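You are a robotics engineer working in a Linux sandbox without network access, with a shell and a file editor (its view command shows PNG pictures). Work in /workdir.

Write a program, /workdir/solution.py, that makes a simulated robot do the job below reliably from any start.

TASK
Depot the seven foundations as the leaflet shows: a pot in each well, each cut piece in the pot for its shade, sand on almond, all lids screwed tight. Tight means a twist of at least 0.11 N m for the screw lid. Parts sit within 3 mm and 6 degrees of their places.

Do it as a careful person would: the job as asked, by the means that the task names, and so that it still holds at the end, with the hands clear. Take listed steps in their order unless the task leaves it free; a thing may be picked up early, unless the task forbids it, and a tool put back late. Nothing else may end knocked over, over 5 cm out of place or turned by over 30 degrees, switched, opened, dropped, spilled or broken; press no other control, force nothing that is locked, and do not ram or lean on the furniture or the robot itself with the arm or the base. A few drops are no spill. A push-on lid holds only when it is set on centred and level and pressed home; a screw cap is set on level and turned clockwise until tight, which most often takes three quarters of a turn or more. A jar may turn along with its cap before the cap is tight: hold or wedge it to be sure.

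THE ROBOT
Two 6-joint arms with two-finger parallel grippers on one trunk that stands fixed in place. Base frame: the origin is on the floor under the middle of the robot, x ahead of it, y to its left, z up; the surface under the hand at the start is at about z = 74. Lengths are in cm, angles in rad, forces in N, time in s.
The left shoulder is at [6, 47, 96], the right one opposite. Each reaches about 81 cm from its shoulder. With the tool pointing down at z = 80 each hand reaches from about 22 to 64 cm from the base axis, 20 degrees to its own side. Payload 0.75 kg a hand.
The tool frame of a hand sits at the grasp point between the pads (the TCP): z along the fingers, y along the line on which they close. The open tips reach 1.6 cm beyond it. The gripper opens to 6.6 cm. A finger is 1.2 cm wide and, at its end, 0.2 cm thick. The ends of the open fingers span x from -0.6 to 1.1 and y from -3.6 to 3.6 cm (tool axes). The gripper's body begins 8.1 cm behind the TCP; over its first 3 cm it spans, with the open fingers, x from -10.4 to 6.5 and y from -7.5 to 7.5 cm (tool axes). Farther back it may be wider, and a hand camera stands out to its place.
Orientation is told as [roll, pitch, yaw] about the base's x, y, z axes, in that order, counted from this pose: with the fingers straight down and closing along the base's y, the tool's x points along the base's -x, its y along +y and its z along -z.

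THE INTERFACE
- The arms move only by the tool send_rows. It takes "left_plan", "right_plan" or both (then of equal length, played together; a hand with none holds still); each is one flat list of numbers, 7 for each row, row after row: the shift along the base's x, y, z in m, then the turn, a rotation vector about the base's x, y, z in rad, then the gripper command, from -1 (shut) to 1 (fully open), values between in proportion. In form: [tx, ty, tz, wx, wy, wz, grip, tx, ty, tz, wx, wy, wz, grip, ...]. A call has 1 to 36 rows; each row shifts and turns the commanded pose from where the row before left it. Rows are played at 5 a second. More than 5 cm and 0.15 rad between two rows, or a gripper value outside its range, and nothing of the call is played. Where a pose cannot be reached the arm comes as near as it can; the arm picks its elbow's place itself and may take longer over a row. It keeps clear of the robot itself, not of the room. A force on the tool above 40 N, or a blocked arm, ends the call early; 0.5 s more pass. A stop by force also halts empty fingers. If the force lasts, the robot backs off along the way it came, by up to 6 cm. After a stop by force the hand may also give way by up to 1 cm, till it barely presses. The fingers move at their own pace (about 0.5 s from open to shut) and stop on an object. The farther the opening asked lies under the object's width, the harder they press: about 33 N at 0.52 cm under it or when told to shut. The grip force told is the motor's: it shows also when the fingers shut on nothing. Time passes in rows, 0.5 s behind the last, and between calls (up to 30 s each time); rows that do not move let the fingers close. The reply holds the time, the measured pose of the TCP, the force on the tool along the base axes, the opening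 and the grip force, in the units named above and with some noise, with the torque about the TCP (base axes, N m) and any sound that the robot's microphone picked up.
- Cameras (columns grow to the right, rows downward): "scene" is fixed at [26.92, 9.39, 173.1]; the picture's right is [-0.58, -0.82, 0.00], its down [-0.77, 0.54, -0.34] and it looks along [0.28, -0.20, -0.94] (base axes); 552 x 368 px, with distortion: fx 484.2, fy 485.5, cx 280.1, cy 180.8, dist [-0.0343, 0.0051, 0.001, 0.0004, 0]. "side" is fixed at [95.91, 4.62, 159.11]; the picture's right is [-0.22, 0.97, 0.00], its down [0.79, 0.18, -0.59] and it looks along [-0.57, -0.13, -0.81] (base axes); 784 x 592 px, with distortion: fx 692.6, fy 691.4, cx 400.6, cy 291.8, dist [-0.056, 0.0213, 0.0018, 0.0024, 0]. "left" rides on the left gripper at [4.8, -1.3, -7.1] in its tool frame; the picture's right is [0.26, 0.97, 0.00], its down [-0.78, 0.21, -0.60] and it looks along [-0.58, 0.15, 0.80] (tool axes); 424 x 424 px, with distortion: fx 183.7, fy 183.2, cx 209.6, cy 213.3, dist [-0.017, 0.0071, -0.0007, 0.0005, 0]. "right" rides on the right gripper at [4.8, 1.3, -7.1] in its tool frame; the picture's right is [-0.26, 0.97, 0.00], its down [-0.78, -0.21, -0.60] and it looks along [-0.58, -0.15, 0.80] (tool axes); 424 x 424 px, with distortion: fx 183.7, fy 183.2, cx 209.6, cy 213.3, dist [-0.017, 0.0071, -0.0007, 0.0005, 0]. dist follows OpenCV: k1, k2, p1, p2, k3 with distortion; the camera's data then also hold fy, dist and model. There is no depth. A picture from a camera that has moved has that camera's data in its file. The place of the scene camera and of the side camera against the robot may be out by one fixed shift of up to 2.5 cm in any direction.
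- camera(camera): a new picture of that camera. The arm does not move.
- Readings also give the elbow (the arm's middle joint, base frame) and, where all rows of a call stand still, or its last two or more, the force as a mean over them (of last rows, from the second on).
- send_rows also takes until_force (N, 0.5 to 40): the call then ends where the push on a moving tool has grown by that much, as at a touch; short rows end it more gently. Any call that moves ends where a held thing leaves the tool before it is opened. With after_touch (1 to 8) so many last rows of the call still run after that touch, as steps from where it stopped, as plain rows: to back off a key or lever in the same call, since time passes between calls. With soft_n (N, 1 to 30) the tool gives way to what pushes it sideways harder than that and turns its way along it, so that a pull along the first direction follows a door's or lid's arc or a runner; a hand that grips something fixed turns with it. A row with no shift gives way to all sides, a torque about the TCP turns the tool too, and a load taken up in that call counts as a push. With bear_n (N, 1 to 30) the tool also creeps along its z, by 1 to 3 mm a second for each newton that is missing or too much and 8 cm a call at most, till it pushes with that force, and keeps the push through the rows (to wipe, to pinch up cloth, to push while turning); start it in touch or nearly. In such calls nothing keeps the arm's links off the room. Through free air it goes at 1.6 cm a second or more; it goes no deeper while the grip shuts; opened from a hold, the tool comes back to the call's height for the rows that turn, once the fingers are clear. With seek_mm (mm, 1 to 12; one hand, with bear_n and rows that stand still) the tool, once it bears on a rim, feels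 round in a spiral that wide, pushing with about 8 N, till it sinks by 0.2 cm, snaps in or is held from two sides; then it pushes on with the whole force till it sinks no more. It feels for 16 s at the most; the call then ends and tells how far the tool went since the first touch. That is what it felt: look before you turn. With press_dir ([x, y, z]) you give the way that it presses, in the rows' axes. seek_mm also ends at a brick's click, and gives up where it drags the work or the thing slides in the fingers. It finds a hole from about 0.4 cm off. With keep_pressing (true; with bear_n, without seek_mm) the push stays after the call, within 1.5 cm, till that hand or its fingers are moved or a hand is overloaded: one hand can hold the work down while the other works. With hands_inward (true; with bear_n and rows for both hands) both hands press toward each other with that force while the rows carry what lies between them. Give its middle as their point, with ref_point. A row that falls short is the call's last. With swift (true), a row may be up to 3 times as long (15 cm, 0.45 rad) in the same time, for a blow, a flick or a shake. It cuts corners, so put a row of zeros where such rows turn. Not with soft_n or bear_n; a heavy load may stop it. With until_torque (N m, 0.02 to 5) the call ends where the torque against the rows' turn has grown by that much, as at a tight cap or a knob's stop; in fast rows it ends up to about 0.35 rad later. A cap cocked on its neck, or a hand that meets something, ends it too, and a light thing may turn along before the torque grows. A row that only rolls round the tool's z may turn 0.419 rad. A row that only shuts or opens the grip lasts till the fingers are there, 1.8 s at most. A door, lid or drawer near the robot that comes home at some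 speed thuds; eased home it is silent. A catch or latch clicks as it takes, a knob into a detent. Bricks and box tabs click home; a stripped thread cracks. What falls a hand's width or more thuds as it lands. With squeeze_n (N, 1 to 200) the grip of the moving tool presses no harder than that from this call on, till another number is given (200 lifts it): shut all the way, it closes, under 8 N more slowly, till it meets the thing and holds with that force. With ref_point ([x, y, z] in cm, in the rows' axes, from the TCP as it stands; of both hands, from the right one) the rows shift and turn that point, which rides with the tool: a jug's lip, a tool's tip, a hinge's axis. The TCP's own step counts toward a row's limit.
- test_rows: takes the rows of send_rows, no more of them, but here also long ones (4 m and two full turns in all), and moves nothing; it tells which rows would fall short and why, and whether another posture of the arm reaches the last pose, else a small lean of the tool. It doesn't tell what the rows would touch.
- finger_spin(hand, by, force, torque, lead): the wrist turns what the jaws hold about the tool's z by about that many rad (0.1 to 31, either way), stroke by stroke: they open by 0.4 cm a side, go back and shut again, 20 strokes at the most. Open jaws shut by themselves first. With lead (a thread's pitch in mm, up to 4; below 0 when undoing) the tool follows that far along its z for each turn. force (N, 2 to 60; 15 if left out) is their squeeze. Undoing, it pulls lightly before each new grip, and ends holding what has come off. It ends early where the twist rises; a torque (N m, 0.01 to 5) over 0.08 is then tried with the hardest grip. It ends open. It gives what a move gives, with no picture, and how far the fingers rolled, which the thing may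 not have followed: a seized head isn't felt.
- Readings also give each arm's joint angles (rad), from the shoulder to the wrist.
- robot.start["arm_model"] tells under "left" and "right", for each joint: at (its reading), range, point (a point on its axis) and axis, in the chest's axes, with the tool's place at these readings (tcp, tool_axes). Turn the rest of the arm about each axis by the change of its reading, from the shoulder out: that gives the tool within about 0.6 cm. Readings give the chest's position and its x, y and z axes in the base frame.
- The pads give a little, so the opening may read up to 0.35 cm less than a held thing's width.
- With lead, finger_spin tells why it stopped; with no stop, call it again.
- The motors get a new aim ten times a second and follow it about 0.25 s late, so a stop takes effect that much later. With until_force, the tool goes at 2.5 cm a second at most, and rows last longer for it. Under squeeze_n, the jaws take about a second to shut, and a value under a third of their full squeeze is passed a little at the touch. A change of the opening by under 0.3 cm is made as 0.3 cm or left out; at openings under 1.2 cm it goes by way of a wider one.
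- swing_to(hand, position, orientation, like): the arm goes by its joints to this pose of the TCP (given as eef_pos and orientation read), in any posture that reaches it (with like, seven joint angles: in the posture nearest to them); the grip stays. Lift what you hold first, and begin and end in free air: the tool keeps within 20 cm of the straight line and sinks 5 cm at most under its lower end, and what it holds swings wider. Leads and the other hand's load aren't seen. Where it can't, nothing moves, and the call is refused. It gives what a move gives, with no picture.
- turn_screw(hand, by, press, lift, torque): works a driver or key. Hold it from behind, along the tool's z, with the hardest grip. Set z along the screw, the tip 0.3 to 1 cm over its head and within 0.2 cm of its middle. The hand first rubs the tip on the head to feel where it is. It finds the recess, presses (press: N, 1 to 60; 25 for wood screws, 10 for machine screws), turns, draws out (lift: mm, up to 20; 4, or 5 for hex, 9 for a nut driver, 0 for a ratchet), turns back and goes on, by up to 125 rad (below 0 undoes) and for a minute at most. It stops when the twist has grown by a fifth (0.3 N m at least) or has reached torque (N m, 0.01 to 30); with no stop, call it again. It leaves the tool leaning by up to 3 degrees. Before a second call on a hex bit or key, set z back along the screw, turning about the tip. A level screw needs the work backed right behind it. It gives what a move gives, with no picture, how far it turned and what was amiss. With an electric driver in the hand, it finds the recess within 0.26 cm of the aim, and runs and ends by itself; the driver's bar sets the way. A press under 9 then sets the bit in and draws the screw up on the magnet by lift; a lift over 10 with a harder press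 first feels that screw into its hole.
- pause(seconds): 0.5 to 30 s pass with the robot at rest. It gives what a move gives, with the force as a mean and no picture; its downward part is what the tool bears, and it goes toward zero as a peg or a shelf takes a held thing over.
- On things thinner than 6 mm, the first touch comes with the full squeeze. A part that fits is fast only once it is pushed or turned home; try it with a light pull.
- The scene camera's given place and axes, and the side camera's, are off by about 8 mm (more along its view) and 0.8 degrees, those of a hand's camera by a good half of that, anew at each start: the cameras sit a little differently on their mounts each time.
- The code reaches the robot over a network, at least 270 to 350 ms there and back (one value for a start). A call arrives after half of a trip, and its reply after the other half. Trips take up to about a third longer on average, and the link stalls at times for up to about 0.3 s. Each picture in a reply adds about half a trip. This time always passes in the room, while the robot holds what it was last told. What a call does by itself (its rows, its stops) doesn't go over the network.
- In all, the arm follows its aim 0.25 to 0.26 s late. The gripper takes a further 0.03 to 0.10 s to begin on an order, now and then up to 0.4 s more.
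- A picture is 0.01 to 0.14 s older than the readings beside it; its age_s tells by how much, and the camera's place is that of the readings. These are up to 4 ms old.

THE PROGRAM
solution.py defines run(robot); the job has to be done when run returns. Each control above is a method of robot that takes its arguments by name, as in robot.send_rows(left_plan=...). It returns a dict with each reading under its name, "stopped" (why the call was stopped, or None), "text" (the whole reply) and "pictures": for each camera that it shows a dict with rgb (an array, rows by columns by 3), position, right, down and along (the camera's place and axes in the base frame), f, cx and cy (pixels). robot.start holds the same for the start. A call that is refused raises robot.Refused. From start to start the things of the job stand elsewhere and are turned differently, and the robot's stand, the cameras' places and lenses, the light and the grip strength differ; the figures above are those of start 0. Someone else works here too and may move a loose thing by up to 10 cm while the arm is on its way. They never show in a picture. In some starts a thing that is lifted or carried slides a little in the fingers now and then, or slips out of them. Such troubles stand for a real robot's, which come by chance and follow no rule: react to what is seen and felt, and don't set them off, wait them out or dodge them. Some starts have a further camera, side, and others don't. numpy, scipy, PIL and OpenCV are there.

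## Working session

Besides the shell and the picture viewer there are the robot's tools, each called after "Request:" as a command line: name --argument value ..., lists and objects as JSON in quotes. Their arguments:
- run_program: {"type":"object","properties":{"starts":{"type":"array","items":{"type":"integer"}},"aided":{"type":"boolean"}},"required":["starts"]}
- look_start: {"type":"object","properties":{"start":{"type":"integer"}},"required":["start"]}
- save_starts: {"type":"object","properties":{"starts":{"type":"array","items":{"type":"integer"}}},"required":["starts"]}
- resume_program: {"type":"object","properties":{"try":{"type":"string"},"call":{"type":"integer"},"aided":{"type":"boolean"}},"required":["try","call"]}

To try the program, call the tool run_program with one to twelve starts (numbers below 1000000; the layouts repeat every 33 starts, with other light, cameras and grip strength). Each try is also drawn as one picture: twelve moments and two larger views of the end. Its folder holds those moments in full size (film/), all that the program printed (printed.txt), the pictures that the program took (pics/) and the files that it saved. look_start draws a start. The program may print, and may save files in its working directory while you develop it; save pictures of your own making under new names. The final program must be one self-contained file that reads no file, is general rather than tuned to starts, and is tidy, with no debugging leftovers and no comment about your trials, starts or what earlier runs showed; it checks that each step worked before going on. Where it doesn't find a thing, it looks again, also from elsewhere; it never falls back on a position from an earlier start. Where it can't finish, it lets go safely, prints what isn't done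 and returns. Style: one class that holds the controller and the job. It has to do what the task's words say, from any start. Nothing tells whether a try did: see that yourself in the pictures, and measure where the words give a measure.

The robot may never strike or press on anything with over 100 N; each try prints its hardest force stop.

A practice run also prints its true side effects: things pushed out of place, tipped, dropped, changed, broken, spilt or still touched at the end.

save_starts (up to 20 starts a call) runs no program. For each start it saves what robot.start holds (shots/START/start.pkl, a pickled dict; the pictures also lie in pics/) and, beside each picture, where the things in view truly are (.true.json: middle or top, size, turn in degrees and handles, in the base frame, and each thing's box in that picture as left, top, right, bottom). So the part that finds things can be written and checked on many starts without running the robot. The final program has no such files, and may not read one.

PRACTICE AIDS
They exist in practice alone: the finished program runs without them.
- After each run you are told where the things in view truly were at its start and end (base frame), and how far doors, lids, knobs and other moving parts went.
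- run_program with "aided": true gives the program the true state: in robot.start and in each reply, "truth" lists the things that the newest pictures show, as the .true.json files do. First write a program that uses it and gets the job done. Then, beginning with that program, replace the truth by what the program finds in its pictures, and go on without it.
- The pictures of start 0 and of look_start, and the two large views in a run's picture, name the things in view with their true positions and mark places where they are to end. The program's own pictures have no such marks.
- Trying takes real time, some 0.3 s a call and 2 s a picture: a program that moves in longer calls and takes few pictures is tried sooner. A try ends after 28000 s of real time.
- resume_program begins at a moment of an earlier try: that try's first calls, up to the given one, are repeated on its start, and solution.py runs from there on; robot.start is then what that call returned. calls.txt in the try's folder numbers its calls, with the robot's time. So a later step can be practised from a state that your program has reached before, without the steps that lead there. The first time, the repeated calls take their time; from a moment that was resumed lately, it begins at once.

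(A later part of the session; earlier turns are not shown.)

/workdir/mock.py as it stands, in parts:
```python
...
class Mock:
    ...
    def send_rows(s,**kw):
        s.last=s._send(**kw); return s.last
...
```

```bash
cd /workdir; ls runs | tail -50 | tr '\n' ' '
```

```text
032_start131 032_start141 033_start141 034_start141 035_start149 035_start152 035_start154 035_start155 035_start156 035_start164 036_start154 037_start149 038_start155 039_start155 040_start155 041_start190 041_start191 041_start192 041_start193 041_start195 041_start196 042_start199 042_start200 042_start205 042_start208 042_start216 042_start226 043_start216 044_start300 044_start301 044_start302 044_start303 044_start304 044_start305 045_start216 046_start216 047_start216 048_start216 049_start306 049_start307 049_start308 049_start309 049_start310 049_start311 049_start312 049_start313 049_start314 049_start315 049_start316 049_start317 
```

```bash
cd /workdir; for d in runs/04[0-8]*; do f=$d/out.txt; [ -f $f ] || continue; echo == $d; grep -a -A1 "^   at " $f | grep -av "^--" | paste - - | cut -c1-200; grep -a "touch" $f | cut -c1-120; done | head -150
```

```text
== runs/040_start155
      touch 18 [0.24 0.29 0.27] [1.3, 2.2, 2.9] shift [-0.08  0.09 -0.  ]
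      touch 18 [0.17 0.14 0.09] [-0.2, 0.0, 5.7] shift [ 0.08  0.1  -0.  ]
      touch 18 [0.13 0.07 0.15] [-4.9, -4.7, 2.7] shift [ 0.09  0.11 -0.  ]
== runs/041_start190
   at [-0.02  0.03 -0.34 -0.01  0.01  0.02] tries 7 call 211	   let go [0.01 0.03 0.02 0.   0.   0.  ] 2.48 0.1
   at [ 0.01 -0.04 -0.24 -0.01 -0.01  0.01] tries 7 call 243	   let go [ 0.01 -0.01  0.01 -0.   -0.    0.  ] 2.5 0.1
   at [ 0.04  0.01 -0.32  0.    0.   -0.01] tries 11 call 318	   let go [-0.02 -0.08 -0.02 -0.   -0.    0.  ] 2.5 0.1
   at [ 0.01 -0.   -0.23 -0.    0.    0.  ] tries 2 call 344	   let go [ 0.07 -0.07  0.06 -0.   -0.   -0.  ] 2.52 0.0
   at [ 0.05 -0.01 -0.41  0.   -0.   -0.  ] tries 3 call 368	   let go [-0.02  0.    0.01  0.    0.    0.  ] 2.52 0.0
   at [-0.04 -0.02 -0.28 -0.    0.01  0.  ] tries 23 call 434	   let go [ 0.02 -0.02  0.02 -0.   -0.   -0.  ] 2.48 0.0
   at [-0.03 -0.03 -0.38  0.    0.   -0.  ] tries 2 call 487	   let go [ 0.03  0.01 -0.    0.   -0.    0.  ] 2.5 0.1
      touch 18 [0.11 0.19 0.11] [1.1, 3.0, 6.3] shift [-0.09  0.1  -0.  ]
      touch 18 [0.13 0.1  0.11] [-0.8, -1.4, 6.2] shift [-0.22 -0.09 -0.  ]
      touch 0 [ 0.05 -0.06  0.1 ] [-3.9, -2.7, 7.7] shift [-0.19 -0.08 -0.  ]
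      touch 0 [0.1  0.04 0.1 ] [-0.5, -0.7, 8.0] shift [ 0.05 -0.01 -0.  ]
      touch 0 [0.07 0.1  0.13] [-7.1, -3.2, 7.3] shift [-0.2  -0.14 -0.  ]
== runs/041_start191
   at [-0.01  0.02 -0.34  0.    0.   -0.  ] tries 2 call 183	   let go [ 0.09  0.05  0.05  0.   -0.    0.01] 2.48 0.1
   at [-0.05  0.02 -0.26  0.   -0.01 -0.01] tries 14 call 220	   let go [ 0.02  0.04 -0.01  0.    0.    0.01] 2.48 0.0
   at [-0.03 -0.03 -0.3   0.01  0.01 -0.01] tries 8 call 253	   let go [ 0.03  0.04  0.06  0.   -0.   -0.  ] 2.5 0.1
   at [-0.01 -0.03 -0.26 -0.   -0.   -0.  ] tries 2 call 297	   let go [ 0.03 -0.01  0.03 -0.   -0.   -0.  ] 2.46 0.1
   at [ 0.    0.01  0.   -0.   -0.    0.  ] tries 20 call 338	   let go [ 0.04 -0.05  0.02 -0.    0.    0.  ] 2.5 0.1
   at [ 0.03  0.02 -0.04 -0.    0.   -0.  ] tries 2 call 361	   let go [ 0.1   0.03 -0.    0.   -0.   -0.  ] 2.5 0.0
   at [ 0.02  0.01 -0.1  -0.   -0.   -0.  ] tries 9 call 393	   let go [-0.02 -0.    0.01 -0.    0.    0.  ] 2.5 0.0
      touch 15 [0.11 0.13 0.09] [-1.8, -2.0, 3.7] shift [ 0.04 -0.19 -0.  ]
      touch 0 [-0.04  0.02  0.14] [-7.1, -4.5, 4.0] shift [ 0.35  0.02 -0.  ]
      touch 0 [0.1  0.07 0.13] [-1.7, -1.9, 6.4] shift [-0.19 -0.14 -0.  ]
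      touch 0 [0.1  0.07 0.14] [1.0, 0.9, 7.3] shift [ 0.06  0.02 -0.  ]
== runs/041_start192
   at [-0.01 -0.01 -0.31 -0.   -0.    0.  ] tries 3 call 194	   let go [-0.02  0.   -0.    0.    0.   -0.  ] 2.51 0.1
   at [-0.05  0.   -0.23  0.    0.   -0.01] tries 21 call 240	   let go [ 0.03 -0.05  0.06 -0.   -0.   -0.  ] 2.5 0.1
   at [-0.    0.02 -0.05  0.   -0.   -0.01] tries 6 call 272	   let go [-0.    0.13  0.12  0.01 -0.    0.  ] 2.51 0.0
   at [-0.03 -0.03 -0.19 -0.   -0.   -0.  ] tries 4 call 301	   let go [ 0.05  0.07  0.08  0.   -0.   -0.  ] 2.5 0.1
   at [-0.02 -0.04 -0.09 -0.01  0.    0.01] tries 12 call 373	   let go [ 0.07  0.12  0.05  0.01 -0.   -0.  ] 2.51 0.1
   at [-0.02 -0.01 -0.16  0.    0.    0.  ] tries 4 call 437	   let go [ 0.01 -0.    0.01  0.    0.    0.  ] 2.53 0.0
   at [ 0.02 -0.02 -0.3  -0.   -0.    0.01] tries 4 call 462	   let go [ 0.03  0.02  0.13  0.   -0.    0.  ] 2.53 0.0
      touch 6 [-0.01 -0.01  0.11] [-5.7, -7.0, 9.3] shift [-0.03  0.11 -0.  ]
      touch 6 [0.01 0.   0.11] [-6.7, -7.4, 6.8] shift [-0.04  0.07 -0.  ]
      touch 0 [0.19 0.17 0.19] [-6.8, -5.4, 5.3] shift [-0.07  0.07 -0.  ]
      touch 0 [0.16 0.18 0.18] [-5.8, -4.0, 4.7] shift [ 0.08  0.09 -0.  ]
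      touch 6 [0.02 0.04 0.11] [-2.5, -1.8, 6.2] shift [-0.18 -0.4  -0.  ]
      touch 6 [0.06 0.14 0.11] [-2.1, -1.8, 6.3] shift [-0.  -0.2 -0. ]
== runs/041_start193
   at [ 0.04  0.01 -0.34 -0.01  0.01  0.01] tries 5 call 285	   let go [ 0.04 -0.05  0.03 -0.   -0.    0.  ] 2.5 0.1
   at [-0.02 -0.04 -0.19  0.    0.01 -0.01] tries 11 call 320	   let go [-0.1   0.06 -0.01 -0.    0.    0.01] 2.5 0.1
   at [-0.02 -0.02 -0.3  -0.    0.   -0.  ] tries 2 call 347	   let go [ 0.03 -0.01  0.02 -0.   -0.   -0.  ] 2.51 0.2
   at [-0.02 -0.04 -0.38 -0.   -0.01 -0.  ] tries 5 call 374	   let go [-0.02 -0.02  0.02 -0.    0.    0.01] 2.48 0.0
   at [-0.03  0.04 -0.26 -0.   -0.   -0.  ] tries 6 call 402	   let go [ 0.04 -0.04  0.04 -0.   -0.   -0.  ] 2.49 0.1
   at [-0.03  0.02 -0.26  0.   -0.    0.  ] tries 2 call 462	   let go [-0.05 -0.05  0.05 -0.    0.   -0.  ] 2.51 0.1
      touch 0 [0.16 0.   0.11] [-1.6, -0.9, 6.3] shift [ 0.08 -0.04 -0.  ]
      touch 0 [0.09 0.07 0.09] [-1.5, -0.9, 7.1] shift [-0.28 -0.14 -0.  ]
== runs/041_start195
   at [-0.03  0.   -0.4   0.01 -0.01 -0.01] tries 5 call 205	   let go [ 0.06  0.04  0.02 -0.   -0.    0.01] 2.52 0.1
   at [-0.03  0.02 -0.03  0.   -0.   -0.01] tries 23 call 252	   let go [ 0.05  0.09 -0.02  0.01 -0.   -0.  ] 2.52 0.0
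   at [-0.    0.01 -0.2  -0.    0.    0.01] tries 2 call 281	   let go [ 0.02 -0.09 -0.03 -0.01 -0.    0.  ] 2.48 0.1
   at [-0.01  0.   -0.13  0.   -0.    0.01] tries 4 call 328	   let go [-0.01 -0.03 -0.01 -0.   -0.    0.  ] 2.52 0.0
   at [ 0.04 -0.01 -0.22  0.01 -0.   -0.  ] tries 2 call 353	   let go [ 0.01  0.03  0.    0.   -0.    0.  ] 2.48 0.1
   at [ 0.03 -0.01 -0.12 -0.   -0.   -0.01] tries 13 call 388	   let go [-0.13  0.02 -0.02  0.    0.    0.  ] 2.48 0.0
   at [-0.04 -0.   -0.03 -0.    0.   -0.  ] tries 9 call 417	   let go [ 0.02 -0.05 -0.   -0.   -0.    0.  ] 2.48 0.1
      touch 15 [0.18 0.11 0.15] [1.2, 0.0, 5.8] shift [-0.17 -0.13 -0.  ]
== runs/041_start196
   at [ 0.04  0.02 -0.32  0.   -0.    0.01] tries 9 call 184	   let go [-0.   -0.01  0.01 -0.    0.    0.  ] 2.51 0.1
   at [ 0.02  0.04 -0.07  0.    0.01  0.01] tries 3 call 255	   let go [ 0.01 -0.01  0.02 -0.    0.    0.01] 2.48 0.1
   at [ 0.02 -0.01 -0.27  0.01  0.01 -0.  ] tries 4 call 282	   let go [ 0.05 -0.03  0.02 -0.   -0.   -0.  ] 2.51 0.0
   at [-0.01 -0.01 -0.14  0.01  0.01 -0.02] tries 8 call 310	   let go [ 0.22  0.11  0.15  0.01 -0.01 -0.  ] 2.53 0.0
   at [ 0.    0.   -0.18 -0.    0.    0.  ] tries 16 call 347	   let go [-0.02 -0.08  0.02 -0.    0.   -0.  ] 2.51 0.0
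   at [ 0.01  0.02 -0.07 -0.    0.   -0.  ] tries 8 call 380	   let go [ 0.   -0.09 -0.04 -0.   -0.   -0.  ] 2.48 0.1
   at [-0.01 -0.05 -0.17  0.   -0.    0.  ] tries 4 call 421	   let go [ 0.07  0.02 -0.02 -0.   -0.   -0.  ] 2.48 0.1
      touch 0 [0.05 0.06 0.02] [-5.0, 3.5, 5.0] shift [-0.25  0.03 -0.  ]
      touch 0 [ 0.1  -0.07  0.1 ] [-6.0, 6.6, 3.8] shift [-0.02 -0.1  -0.  ]
      touch 0 [0.13 0.13 0.16] [-2.5, -2.3, 7.2] shift [-0.04 -0.18 -0.  ]
      touch 0 [-0.07 -0.03  0.06] [-4.6, -2.2, 8.4] shift [ 0.05 -0.14 -0.  ]
      touch 0 [ 0.07 -0.01  0.08] [0.6, 0.2, 6.8] shift [ 0.05  0.01 -0.  ]
      touch 15 [0.12 0.03 0.11] [-0.4, -1.3, 5.5] shift [ 0.3  -0.15 -0.  ]
== runs/042_start199
   at [-0.03  0.03 -0.27 -0.    0.01  0.02] tries 8 call 178	   let go [-0.01 -0.11  0.05 -0.01 -0.   -0.  ] 2.5 0.1
   at [-0.03 -0.01 -0.26  0.   -0.   -0.01] tries 4 call 207	   let go [ 0.03  0.07 -0.01  0.   -0.   -0.  ] 2.48 0.2
   at [ 0.   -0.03 -0.35 -0.   -0.    0.  ] tries 3 call 235	   let go [-0.02  0.08  0.06  0.    0.    0.  ] 2.5 0.2
   at [-0.05 -0.01 -0.13  0.01  0.02 -0.03] tries 15 call 276	   let go [ 0.06  0.03  0.06  0.   -0.    0.  ] 2.5 0.1
   at [-0.05 -0.01 -0.21 -0.01 -0.01  0.02] tries 6 call 308	   let go [-0.07  0.07  0.    0.    0.    0.  ] 2.5 0.0
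   at [ 0.03  0.03 -0.23  0.01 -0.    0.  ] tries 4 call 332	   let go [-0.09 -0.1   0.01 -0.    0.01 -0.  ] 2.5 0.1
   at [-0.04 -0.03 -0.3  -0.    0.   -0.  ] tries 7 call 363	   let go [ 0.08  0.08 -0.    0.   -0.   -0.  ] 2.48 0.1
== runs/042_start200
   at [ 0.02  0.   -0.24 -0.   -0.   -0.  ] tries 2 call 271	   let go [ 0.03  0.07 -0.01  0.    0.    0.  ] 2.52 0.2
   at [ 0.   -0.05 -0.22 -0.   -0.   -0.  ] tries 2 call 295	   let go [ 0.04  0.08 -0.01  0.01 -0.   -0.  ] 2.52 0.0
   at [ 0.02  0.03 -0.14  0.   -0.   -0.01] tries 10 call 328	   let go [-0.01  0.04  0.01  0.    0.    0.  ] 2.51 0.1
   at [ 0.02  0.04 -0.1   0.01  0.01 -0.01] tries 12 call 364	   let go [ 0.01 -0.03 -0.01 -0.   -0.   -0.  ] 2.51 0.1
   at [-0.04  0.02 -0.17 -0.   -0.    0.  ] tries 19 call 410	   let go [ 0.03 -0.01  0.01 -0.   -0.   -0.  ] 2.51 0.1
   at [ 0.   -0.01 -0.04 -0.01  0.01  0.  ] tries 12 call 442	   let go [ 0.05  0.05  0.01  0.   -0.    0.  ] 2.51 0.0
   at [-0.01  0.02  0.05  0.   -0.   -0.  ] tries 9 call 473	   let go [-0.    0.01 -0.01  0.    0.   -0.  ] 2.51 0.0
      touch 3 [ 0.09 -0.01  0.08] [-4.4, 3.7, 6.8] shift [-0.06 -0.15 -0.  ]
== runs/042_start205
   at [-0.05  0.01 -0.39 -0.01  0.01  0.01] tries 2 call 201	   let go [ 0.04  0.02  0.02  0.   -0.   -0.  ] 2.5 0.0
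   at [ 0.01  0.05 -0.24  0.    0.    0.  ] tries 3 call 225	   let go [ 0.11 -0.02  0.06 -0.   -0.    0.01] 2.52 0.1
   at [ 0.02 -0.01 -0.18 -0.01 -0.02  0.01] tries 3 call 269	   let go [-0.05  0.02 -0.03  0.    0.01  0.  ] 2.5 0.0
   at [-0.04 -0.02 -0.09  0.    0.01 -0.  ] tries 4 call 301	   let go [ 0.12 -0.02  0.03  0.   -0.   -0.  ] 2.5 0.1
   at [ 0.02  0.04 -0.07 -0.    0.    0.  ] tries 3 call 326	   let go [ 0.01  0.    0.01  0.   -0.    0.  ] 2.52 0.1
   at [-0.03  0.02 -0.22  0.   -0.   -0.01] tries 2 call 348	   let go [ 0.    0.02  0.01  0.   -0.    0.  ] 2.54 0.1
   at [-0.    0.02 -0.22  0.   -0.    0.  ] tries 2 call 372	   let go [ 0.06 -0.03  0.03  0.    0.   -0.  ] 2.52 0.1
      touch 12 [ 0.14 -0.1   0.17] [-4.1, 5.0, 2.2] shift [-0.08 -0.08 -0.  ]
      touch 0 [0.09 0.03 0.12] [-5.6, -4.2, 6.7] shift [ 0.06  0.06 -0.  ]
== runs/042_start208
   at [ 0.02  0.   -0.05  0.01 -0.01 -0.01] tries 4 call 187	   let go [-0.03 -0.09  0.06 -0.    0.   -0.  ] 2.51 0.1
   at [-0.01  0.04 -0.25  0.    0.    0.  ] tries 2 call 250	   let go [ 0.    0.01  0.   -0.   -0.    0.  ] 2.51 0.0
   at [ 0.   -0.04 -0.34 -0.01  0.    0.  ] tries 4 call 276	   let go [-0.03  0.07 -0.03  0.    0.   -0.  ] 2.51 0.0
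   at [ 0.01 -0.01 -0.37  0.    0.   -0.  ] tries 19 call 319	   let go [ 0.03  0.09  0.08  0.01 -0.   -0.  ] 2.51 0.2
   at [-0.01 -0.01 -0.39  0.    0.    0.  ] tries 2 call 343	   let go [ 0.01  0.01  0.03  0.   -0.    0.  ] 2.48 0.0
   at [-0.04 -0.01 -0.41 -0.   -0.   -0.  ] tries 5 call 368	   let go [ 0.08  0.07 -0.    0.   -0.    0.01] 2.51 0.4
   at [ 0.01  0.02 -0.13 -0.   -0.   -0.01] tries 8 call 398	   let go [-0.02  0.   -0.08  0.    0.    0.  ] 2.48 0.0
      touch 0 [0.05 0.02 0.09] [-6.7, 6.2, 6.7] shift [-0.24  0.1  -0.  ]
      touch 0 [ 0.05 -0.06  0.08] [-1.3, 0.4, 6.6] shift [-0.26  0.15 -0.  ]
== runs/042_start216
   at [-0.04 -0.01 -0.38 -0.    0.   -0.01] tries 6 call 196	   let go [-0.04 -0.08  0.03 -0.    0.   -0.  ] 2.51 0.0
   at [-0.02 -0.05 -0.14  0.   -0.01 -0.02] tries 30 call 252	   let go [-0.04 -0.   -0.01 -0.    0.   -0.  ] 2.49 0.0
   at [ 0.03 -0.01 -0.4  -0.01  0.01  0.01] tries 23 call 303	   let go [-0.04  0.01 -0.    0.    0.    0.  ] 2.51 0.1
   at [ 0.02 -0.03 -0.29  0.    0.01 -0.01] tries 8 call 334	   let go [-0.    0.01  0.01  0.    0.   -0.  ] 2.51 0.0
   at [ 0.01 -0.05 -0.16 -0.   -0.   -0.01] tries 3 call 361	   let go [-0.    0.02  0.02  0.    0.   -0.  ] 2.51 0.1
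   at [ 0.02  0.02 -0.13  0.   -0.   -0.  ] tries 2 call 384	   let go [-0.   -0.01  0.   -0.   -0.    0.  ] 2.46 0.0
   at [ 0.04  0.02  0.01  0.   -0.   -0.  ] tries 8 call 414	   let go [-0.02 -0.01 -0.    0.    0.   -0.  ] 2.49 0.1
      touch 0 [0.09 0.   0.13] [0.0, 0.0, 7.3] shift [-0.21  0.03 -0.  ]
== runs/042_start226
   at [ 0.02  0.03 -0.21 -0.    0.    0.  ] tries 2 call 231	   let go [-0.03 -0.03  0.01 -0.    0.    0.  ] 2.52 0.0
   at [ 0.01  0.02 -0.39 -0.    0.01  0.01] tries 2 call 254	   let go [-0.01 -0.01  0.01 -0.   -0.    0.  ] 2.52 0.0
   at [-0.02 -0.01 -0.32 -0.    0.    0.  ] tries 2 call 280	   let go [ 0.05  0.01  0.04 -0.   -0.    0.  ] 2.52 0.0
   at [ 0.03  0.03 -0.25  0.01  0.   -0.  ] tries 8 call 312	   let go [-0.06 -0.15 -0.05 -0.    0.01 -0.01] 2.52 0.1
   at [-0.02 -0.05 -0.16 -0.01  0.   -0.  ] tries 9 call 341	   let go [-0.02  0.01 -0.03  0.    0.    0.  ] 2.52 0.0
   at [-0.04  0.01 -0.24  0.    0.    0.  ] tries 2 call 365	   let go [ 0.   -0.    0.01  0.   -0.    0.  ] 2.48 0.1
   at [-0.05  0.   -0.3  -0.    0.    0.01] tries 5 call 407	   let go [0.02 0.01 0.01 0.   0.   0.  ] 2.52 0.0
      touch 0 [ 0.18 -0.01  0.14] [-1.0, -0.5, 9.6] shift [-0.25  0.07 -0.  ]
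      touch 0 [ 0.05 -0.03  0.12] [-0.7, -0.3, 6.7] shift [ 0.16  0.   -0.  ]
== runs/043_start216
== runs/045_start216
      touch 24 [ 0.12 -0.13  0.1 ] [-7.8, 7.7, 5.5] shift [ 0.17  0.09 -0.  ]
      touch 24 [-0.   -0.09  0.12] [-7.5, 8.1, 4.9] shift [ 0.04 -0.02 -0.  ]
== runs/046_start216
      touch 27 [ 0.12 -0.06  0.13] [-2.5, 4.9, 5.7] shift [-0.26  0.24 -0.  ]
== runs/047_start216
== runs/048_start216
```

```bash
cd /workdir; awk '$1>=349 && $1<=362' runs/049_start308/calls.txt; cat > solution.py <<'E'
import numpy as np
def run(robot):
    def show(tag, r):
        print(tag, {k: r[k] for k in r if k.endswith(("eef_pos", "orientation", "gripper_width", "grip_force", "ft_force")) or k == "stopped"})
    def truth(name):
        r = robot.camera(camera=name)
        for t in r.get("truth", []):
            s = str(t)
            if "piece" in s or "pot" in s: print("   ", s[:200])
    s = robot.start
    show("start", s)
    name = "left" if s["left_gripper_width"] < 2.1 and s["left_gripper_width"] > 1.5 else "right"
    truth(name)
    r = robot.send_rows(**{name + "_plan": [0] * 6 + [2 * 2.5 / 6.6 - 1]})
    show("open", r); print(r["text"][:600])
    truth(name)
    r = robot.send_rows(**{name + "_plan": ([0, 0, 0.01, 0, 0, 0] + [2 * 2.5 / 6.6 - 1]) * 3})
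    show("up", r)
    truth(name)
E
```

```text
349 729.6 s send_rows
350 735.4 s send_rows
351 735.8 s camera
352 737.9 s send_rows
353 738.2 s camera
354 740.1 s send_rows
355 741.1 s send_rows
356 742.2 s send_rows
357 743.2 s send_rows
358 744.3 s send_rows
359 746.1 s send_rows
360 747.6 s send_rows
361 747.9 s camera
362 750.0 s send_rows
```

Request:
resume_program --try "049_start309" --call 251 --aided true

```text
start 309: the program ran to its end; ended at 576 s after 5 calls; force stops 1, the hardest at 40 N; side effects: depot pot2 is still touched; picture: runs/050_start309/film.png
truly, at the start (base frame, cm): square pot middle [42.5, 27.1, 75.2], turned -78.0 degrees; square pot middle [60.0, 23.8, 75.2], turned 176.0 degrees; square pot middle [48.0, 13.7, 76.0], turned -124.0 degrees; square pot middle [36.4, -8.1, 76.0], turned 159.0 degrees; square pot middle [36.4, 13.1, 76.0], turned 106.0 degrees; square pot middle [35.5, 4.7, 76.0], turned -107.0 degrees; cut cocoa piece middle [57.6, 4.5, 81.6], turned -90.0 degrees; cut chestnut piece middle [57.6, -0.5, 81.5], turned -90.0 degrees; cut amber piece middle [57.6, -5.5, 81.5], turned -90.0 degrees; cut toffee piece middle [57.6, -10.5, 81.5], turned -90.0 degrees; cut honey piece middle [57.6, -15.5, 81.5], turned -90.0 degrees; cut almond piece middle [57.6, -20.5, 81.5], turned -90.0 degrees; cut sand piece middle [57.6, -25.5, 81.5], turned -90.0 degrees; screw lid middle [29.5, -23.2, 74.5], turned 22.0 degrees; screw lid middle [50.0, -34.8, 75.3], turned -90.0 degrees; screw lid middle [43.2, -34.8, 75.3], turned -90.0 degrees
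truly, at the end (base frame, cm): square pot middle [47.9, 5.2, 76.4], turned 179.0 degrees; square pot middle [47.7, -1.3, 78.6], turned 90.0 degrees; square pot middle [48.0, -13.6, 76.4], turned -180.0 degrees; square pot middle [47.9, -26.3, 76.4], turned 90.0 degrees; square pot middle [48.0, -7.3, 76.4], turned 90.0 degrees; square pot middle [47.9, -20.0, 76.4], turned -180.0 degrees; cut cocoa piece middle [47.8, 5.3, 76.2], turned -69.0 degrees; cut chestnut piece middle [47.8, -1.7, 78.3], turned -58.0 degrees; cut amber piece middle [57.6, -5.5, 81.5], turned -90.0 degrees; cut toffee piece middle [57.6, -10.5, 81.5], turned -90.0 degrees; cut honey piece middle [57.6, -15.5, 81.5], turned -90.0 degrees; cut almond piece middle [57.6, -20.5, 81.5], turned -90.0 degrees; cut sand piece middle [57.6, -25.5, 81.5], turned -90.0 degrees; screw lid middle [29.5, -23.2, 74.5], turned 22.0 degrees; screw lid middle [50.0, -34.8, 75.3], turned -90.0 degrees; screw lid middle [43.2, -34.8, 75.3], turned -90.0 degrees
'yaw': -90.0, 'tilt': 0, 'foot_top_z': [81.0, 82.0]}
    {'name': 'cut almond piece', 'centre': [57.6, -20.5, 81.5], 'size': [1.8, 1.8, 0.9], 'yaw': -90.0, 'tilt': 0, 'foot_top_z': [81.0, 82.0]}
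    {'name': 'cut sand piece', 'centre': [57.6, -25.5, 81.5], 'size': [1.8, 1.8, 0.9], 'yaw': -90.0, 'tilt': 0, 'foot_top_z': [81.0, 81.9]}
up {'stopped': None, 'left_eef_pos': [33.7, 46.67, 98.37], 'left_orientation': [-0.054, -0.014, 0.04], 'left_ft_force': [0.8, -0.8, 0.4], 'left_gripper_width': 2.49, 'left_grip_force': 0.1, 'right_eef_pos': [47.17, -2.01, 80.96], 'right_orientation': [0.058, 0.674, -2.007], 'right_ft_force': [5.2, 4.3, -4.6], 'right_gripper_width': 2.49, 'right_grip_force': 0.0}
    {'name': 'square pot', 'centre': [47.9, 5.2, 76.4], 'size': [3.6, 3.6, 2.4], 'yaw': 179.0, 'tilt': 0, 'foot_top_z': [75.2, 77.6]}
    {'name': 'square pot', 'centre': [47.7, -1.3, 78.6], 'size': [3.6, 3.6, 2.4], 'yaw': 90.0, 'tilt': 15, 'foot_top_z': [76.9, 80.3]}
    {'name': 'square pot', 'centre': [48.0, -13.6, 76.4], 'size': [3.6, 3.6, 2.4], 'yaw': -180.0, 'tilt': 0, 'foot_top_z': [75.2, 77.6]}
    {'name': 'square pot', 'centre': [47.9, -26.3, 76.4], 'size': [3.6, 3.6, 2.4], 'yaw': 90.0, 'tilt': 0, 'foot_top_z': [75.2, 77.6]}
    {'name': 'square pot', 'centre': [48.0, -7.3, 76.4], 'size': [3.6, 3.6, 2.4], 'yaw': 90.0, 'tilt': 0, 'foot_top_z': [75.2, 77.6]}
    {'name': 'square pot', 'centre': [47.9, -20.0, 76.4], 'size': [3.6, 3.6, 2.4], 'yaw': -180.0, 'tilt': 0, 'foot_top_z': [75.2, 77.6]}
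    {'name': 'cut cocoa piece', 'centre': [47.8, 5.3, 76.2], 'size': [1.8, 1.8, 1.0], 'yaw': -69.0, 'tilt': 0, 'foot_top_z': [75.7, 76.7]}
    {'name': 'cut chestnut piece', 'centre': [47.8, -1.7, 78.3], 'size': [1.8, 1.8, 1.0], 'yaw': -58.0, 'tilt': 15, 'foot_top_z': [77.5, 79.1]}
    {'name': 'cut amber piece', 'centre': [57.6, -5.5, 81.5], 'size': [1.8, 1.8, 1.0], 'yaw': -90.0, 'tilt': 0, 'foot_top_z': [81.0, 82.0]}
    {'name': 'cut toffee piece', 'centre': [57.6, -10.5, 81.5], 'size': [1.8, 1.8, 1.0], 'yaw': -90.0, 'tilt': 0, 'foot_top_z': [81.0, 82.0]}
    {'name': 'cut honey piece', 'centre': [57.6, -15.5, 81.5], 'size': [1.8, 1.8, 0.9], 'yaw': -90.0, 'tilt': 0, 'foot_top_z': [81.0, 82.0]}
    {'name': 'cut almond piece', 'centre': [57.6, -20.5, 81.5], 'size': [1.8, 1.8, 0.9], 'yaw': -90.0, 'tilt': 0, 'foot_top_z': [81.0, 82.0]}
    {'name': 'cut sand piece', 'centre': [57.6, -25.5, 81.5], 'size': [1.8, 1.8, 0.9], 'yaw': -90.0, 'tilt': 0, 'foot_top_z': [81.0, 81.9]}
```

```bash
cd /workdir; cp final.py solution.py; md5sum solution.py
```

```text
1191e96ecf1654c942286c3f919b92a1  solution.py
```

```bash
cd /workdir; grep -av "stick\|amber\|toffee\|honey\|almond\|sand" runs/050_start309/printed.txt | cut -c1-600 | grep -av "\-13.6\|\-26.3\|\-7.3\|\-20.0"
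```

```text
start {'stopped': 'stopped in row 1 (right hand): the force on the tool passed its limit at 40 N (the readings are from after the stop); the commanded pose is now the measured one', 'left_eef_pos': [33.71, 46.66, 98.38], 'left_orientation': [-0.054, -0.014, 0.04], 'left_ft_force': [1.3, 0.2, 0.2], 'left_gripper_width': 2.49, 'left_grip_force': 0.0, 'right_eef_pos': [47.2, -1.69, 79.28], 'right_orientation': [0.057, 0.689, -2.01], 'right_ft_force': [-1.7, 0.1, 1.4], 'right_gripper_width': 2.19, 'right_grip_force': 0.2}
    {'name': 'square pot', 'centre': [47.9, 5.2, 76.4], 'size': [3.6, 3.6, 2.4], 'yaw': 179.0, 'tilt': 0, 'foot_top_z': [75.2, 77.6]}
    {'name': 'square pot', 'centre': [47.9, -1.0, 76.9], 'size': [3.6, 3.6, 2.4], 'yaw': 90.0, 'tilt': 15, 'foot_top_z': [75.2, 78.6]}
    {'name': 'cut cocoa piece', 'centre': [47.8, 5.3, 76.2], 'size': [1.8, 1.8, 1.0], 'yaw': -69.0, 'tilt': 0, 'foot_top_z': [75.7, 76.7]}
    {'name': 'cut chestnut piece', 'centre': [47.9, -1.4, 76.5], 'size': [1.8, 1.8, 1.0], 'yaw': -58.0, 'tilt': 15, 'foot_top_z': [75.7, 77.4]}
open {'stopped': None, 'left_eef_pos': [33.71, 46.66, 98.38], 'left_orientation': [-0.054, -0.014, 0.04], 'left_ft_force': [1.7, -0.7, 0.8], 'left_gripper_width': 2.49, 'left_grip_force': 0.0, 'right_eef_pos': [47.21, -1.67, 79.31], 'right_orientation': [0.059, 0.691, -2.007], 'right_ft_force': [0.4, 0.9, 0.2], 'right_gripper_width': 2.49, 'right_grip_force': 0.0}
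time_s: 573.0
left_eef_pos: [33.71, 46.66, 98.38]
left_orientation: [-0.054, -0.014, 0.04]
left_ft_force: [1.7, -0.7, 0.8]
left_mean force: [1.29, -0.24, 0.87]
left_moment: [-0.01, 0.14, -0.05]
left_gripper_width: 2.49
left_grip_force: 0.0
left_joint angles: [-0.026, -0.243, 0.0, 2.093, 0.056, 1.279, -0.003]
left_elbow: [4.58, 46.99, 126.58]
right_eef_pos: [47.21, -1.67, 79.31]
right_orientation: [0.059, 0.691, -2.007]
right_ft_force: [0.4, 0.9, 0.2]
right_mean force: [0.28, -0.08, 0.27]
right_moment: [-0.07, -0.08, 0.02]
right_gripper_width: 2.49
right_grip_force: 0.0
right_joint angles: [0.7
    {'name': 'square pot', 'centre': [47.9, 5.2, 76.4], 'size': [3.6, 3.6, 2.4], 'yaw': 179.0, 'tilt': 0, 'foot_top_z': [75.2, 77.6]}
    {'name': 'square pot', 'centre': [47.8, -1.0, 76.9], 'size': [3.6, 3.6, 2.4], 'yaw': 90.0, 'tilt': 15, 'foot_top_z': [75.2, 78.6]}
    {'name': 'cut cocoa piece', 'centre': [47.8, 5.3, 76.2], 'size': [1.8, 1.8, 1.0], 'yaw': -69.0, 'tilt': 0, 'foot_top_z': [75.7, 76.7]}
    {'name': 'cut chestnut piece', 'centre': [47.9, -1.4, 76.6], 'size': [1.8, 1.8, 1.0], 'yaw': -58.0, 'tilt': 15, 'foot_top_z': [75.8, 77.4]}
up {'stopped': None, 'left_eef_pos': [33.7, 46.67, 98.37], 'left_orientation': [-0.054, -0.014, 0.04], 'left_ft_force': [0.8, -0.8, 0.4], 'left_gripper_width': 2.49, 'left_grip_force': 0.1, 'right_eef_pos': [47.17, -2.01, 80.96], 'right_orientation': [0.058, 0.674, -2.007], 'right_ft_force': [5.2, 4.3, -4.6], 'right_gripper_width': 2.49, 'right_grip_force': 0.0}
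    {'name': 'square pot', 'centre': [47.9, 5.2, 76.4], 'size': [3.6, 3.6, 2.4], 'yaw': 179.0, 'tilt': 0, 'foot_top_z': [75.2, 77.6]}
    {'name': 'square pot', 'centre': [47.7, -1.3, 78.6], 'size': [3.6, 3.6, 2.4], 'yaw': 90.0, 'tilt': 15, 'foot_top_z': [76.9, 80.3]}
    {'name': 'cut cocoa piece', 'centre': [47.8, 5.3, 76.2], 'size': [1.8, 1.8, 1.0], 'yaw': -69.0, 'tilt': 0, 'foot_top_z': [75.7, 76.7]}
    {'name': 'cut chestnut piece', 'centre': [47.8, -1.7, 78.3], 'size': [1.8, 1.8, 1.0], 'yaw': -58.0, 'tilt': 15, 'foot_top_z': [77.5, 79.1]}grep: warning: stray \ before -
grep: warning: stray \ before -
grep: warning: stray \ before -
```

```bash
cd /workdir; python t142.py 049_start317 list 0 2000 | awk '{gsub(/\[|\]/," "); print}' | awk '($4>44 && $4<52 && $5>-5.5 && $5<1 && $1>150)'; wc -l runs/049_start317/calls.txt
```

```text
260 569.1 300_left  49.9 -0.1 80.7  10
275 609.5 316_right  46.6 -2.2 80.   9
277 612.2 318_right  46.4 -2.3 78.3  9
290 627.8 331_right  46.5 -2.2 81.1  10
904 1679.9 964_right  46.7 -2.9 79.9  11
908 1686.5 968_right  47.2 -3.2 78.7  11
910 1688.8 970_right  46.8 -2.9 78.8  11
917 1697.5 977_right  46.7 -3.  78.1  11
924 1706.4 984_right  46.7 -3.  80.2  11
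927 1720.8 987_right  47.8 -1.3 80.5  62
947 1753.0 1008_right  47.7 -1.2 78.7  62
962 1777.4 1023_right  47.8 -1.3 78.9  62
985 1812.8 1046_right  47.7 -1.2 78.3  62
1021 1860.3 1083_right  48.6 -1.3 80.8  63
1381 runs/049_start317/calls.txt
```

```bash
cd /workdir; awk '$1>=900 && $1<=1023' runs/049_start317/calls.txt | awk '{printf "%s:%s%s ", $1,$2,($4=="camera"?"C":"")}'; echo; cat > t143.py <<'E'
import json,glob,sys,numpy as np,cv2
run=sys.argv[1]; d=f'runs/{run}'
fs=sorted(glob.glob(d+'/pics/*.json'),key=lambda f:int(f.split('/')[-1].split('_')[0])); fs=[f for f in fs if not f.split('/')[-1].startswith('000')]
cams=[c for c in (l.split() for l in open(d+'/calls.txt')) if c[-1]=='camera']
want=[int(x) for x in sys.argv[3:]]; ims=[]; h=int(sys.argv[2])
for f,c in zip(fs,cams):
    if int(c[0]) in want:
        im=cv2.imread(f[:-4]+'png'); im=cv2.resize(im[200-h:200+h,205-h:205+h],(360,360),interpolation=cv2.INTER_CUBIC)
        cv2.putText(im,c[0],(4,16),0,.6,(0,255,255),2); ims.append(im)
while len(ims)%4: ims.append(ims[0]*0)
cv2.imwrite('v/a.png',np.vstack([np.hstack(ims[i:i+4]) for i in range(0,len(ims),4)]))
E
python t143.py 049_start317 65 290 904 908 910 917 924 927 947 962 985 1021
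```

```text
900:1668.5 901:1670.2 902:1678.4 903:1679.5 904:1679.9C 905:1682.0 906:1684.5 907:1686.1 908:1686.5C 909:1688.4 910:1688.8C 911:1690.7 912:1692.0 913:1693.3 914:1694.6 915:1695.9 916:1697.2 917:1697.5C 918:1699.0 919:1700.3 920:1701.5 921:1702.6 922:1704.3 923:1706.0 924:1706.4C 925:1715.4 926:1720.4 927:1720.8C 928:1722.7 929:1724.2 930:1725.6 931:1727.1 932:1728.6 933:1730.0 934:1731.5 935:1733.4 936:1736.7 937:1739.6 938:1740.7 939:1741.7 940:1742.8 941:1744.0 942:1745.1 943:1746.2 944:1747.3 945:1748.5 946:1752.6 947:1753.0C 948:1754.7 949:1756.2 950:1757.6 951:1759.3 952:1762.2 953:1765.1 954:1766.1 955:1767.2 956:1768.3 957:1769.3 958:1770.4 959:1771.7 960:1773.0 961:1777.0 962:1777.4C 963:1779.1 964:1780.6 965:1782.1 966:1783.5 967:1785.0 968:1786.5 969:1788.0 970:1789.6 971:1792.9 972:1795.6 973:1797.1 974:1798.2 975:1799.2 976:1800.3 977:1801.4 978:1802.5 979:1803.6 980:1804.8 981:1805.9 982:1807.0 983:1808.2 984:1812.4 985:1812.8C 986:1814.5 987:1816.0 988:1817.4 989:1818.9 990:1820.6 991:1822.2 992:1823.9 993:1825.5 994:1827.2 995:1828.9 996:1830.6 997:1832.2 998:1833.3 999:1834.3 1000:1835.4 1001:1836.5 1002:1837.6 1003:1838.6 1004:1839.7 1005:1840.8 1006:1841.8 1007:1842.9 1008:1844.0 1009:1845.0 1010:1846.1 1011:1847.2 1012:1848.5 1013:1849.8 1014:1851.0 1015:1852.3 1016:1853.6 1017:1854.9 1018:1856.1 1019:1857.8 1020:1859.9 1021:1860.3C 1022:1865.8 1023:1866.2C 
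```

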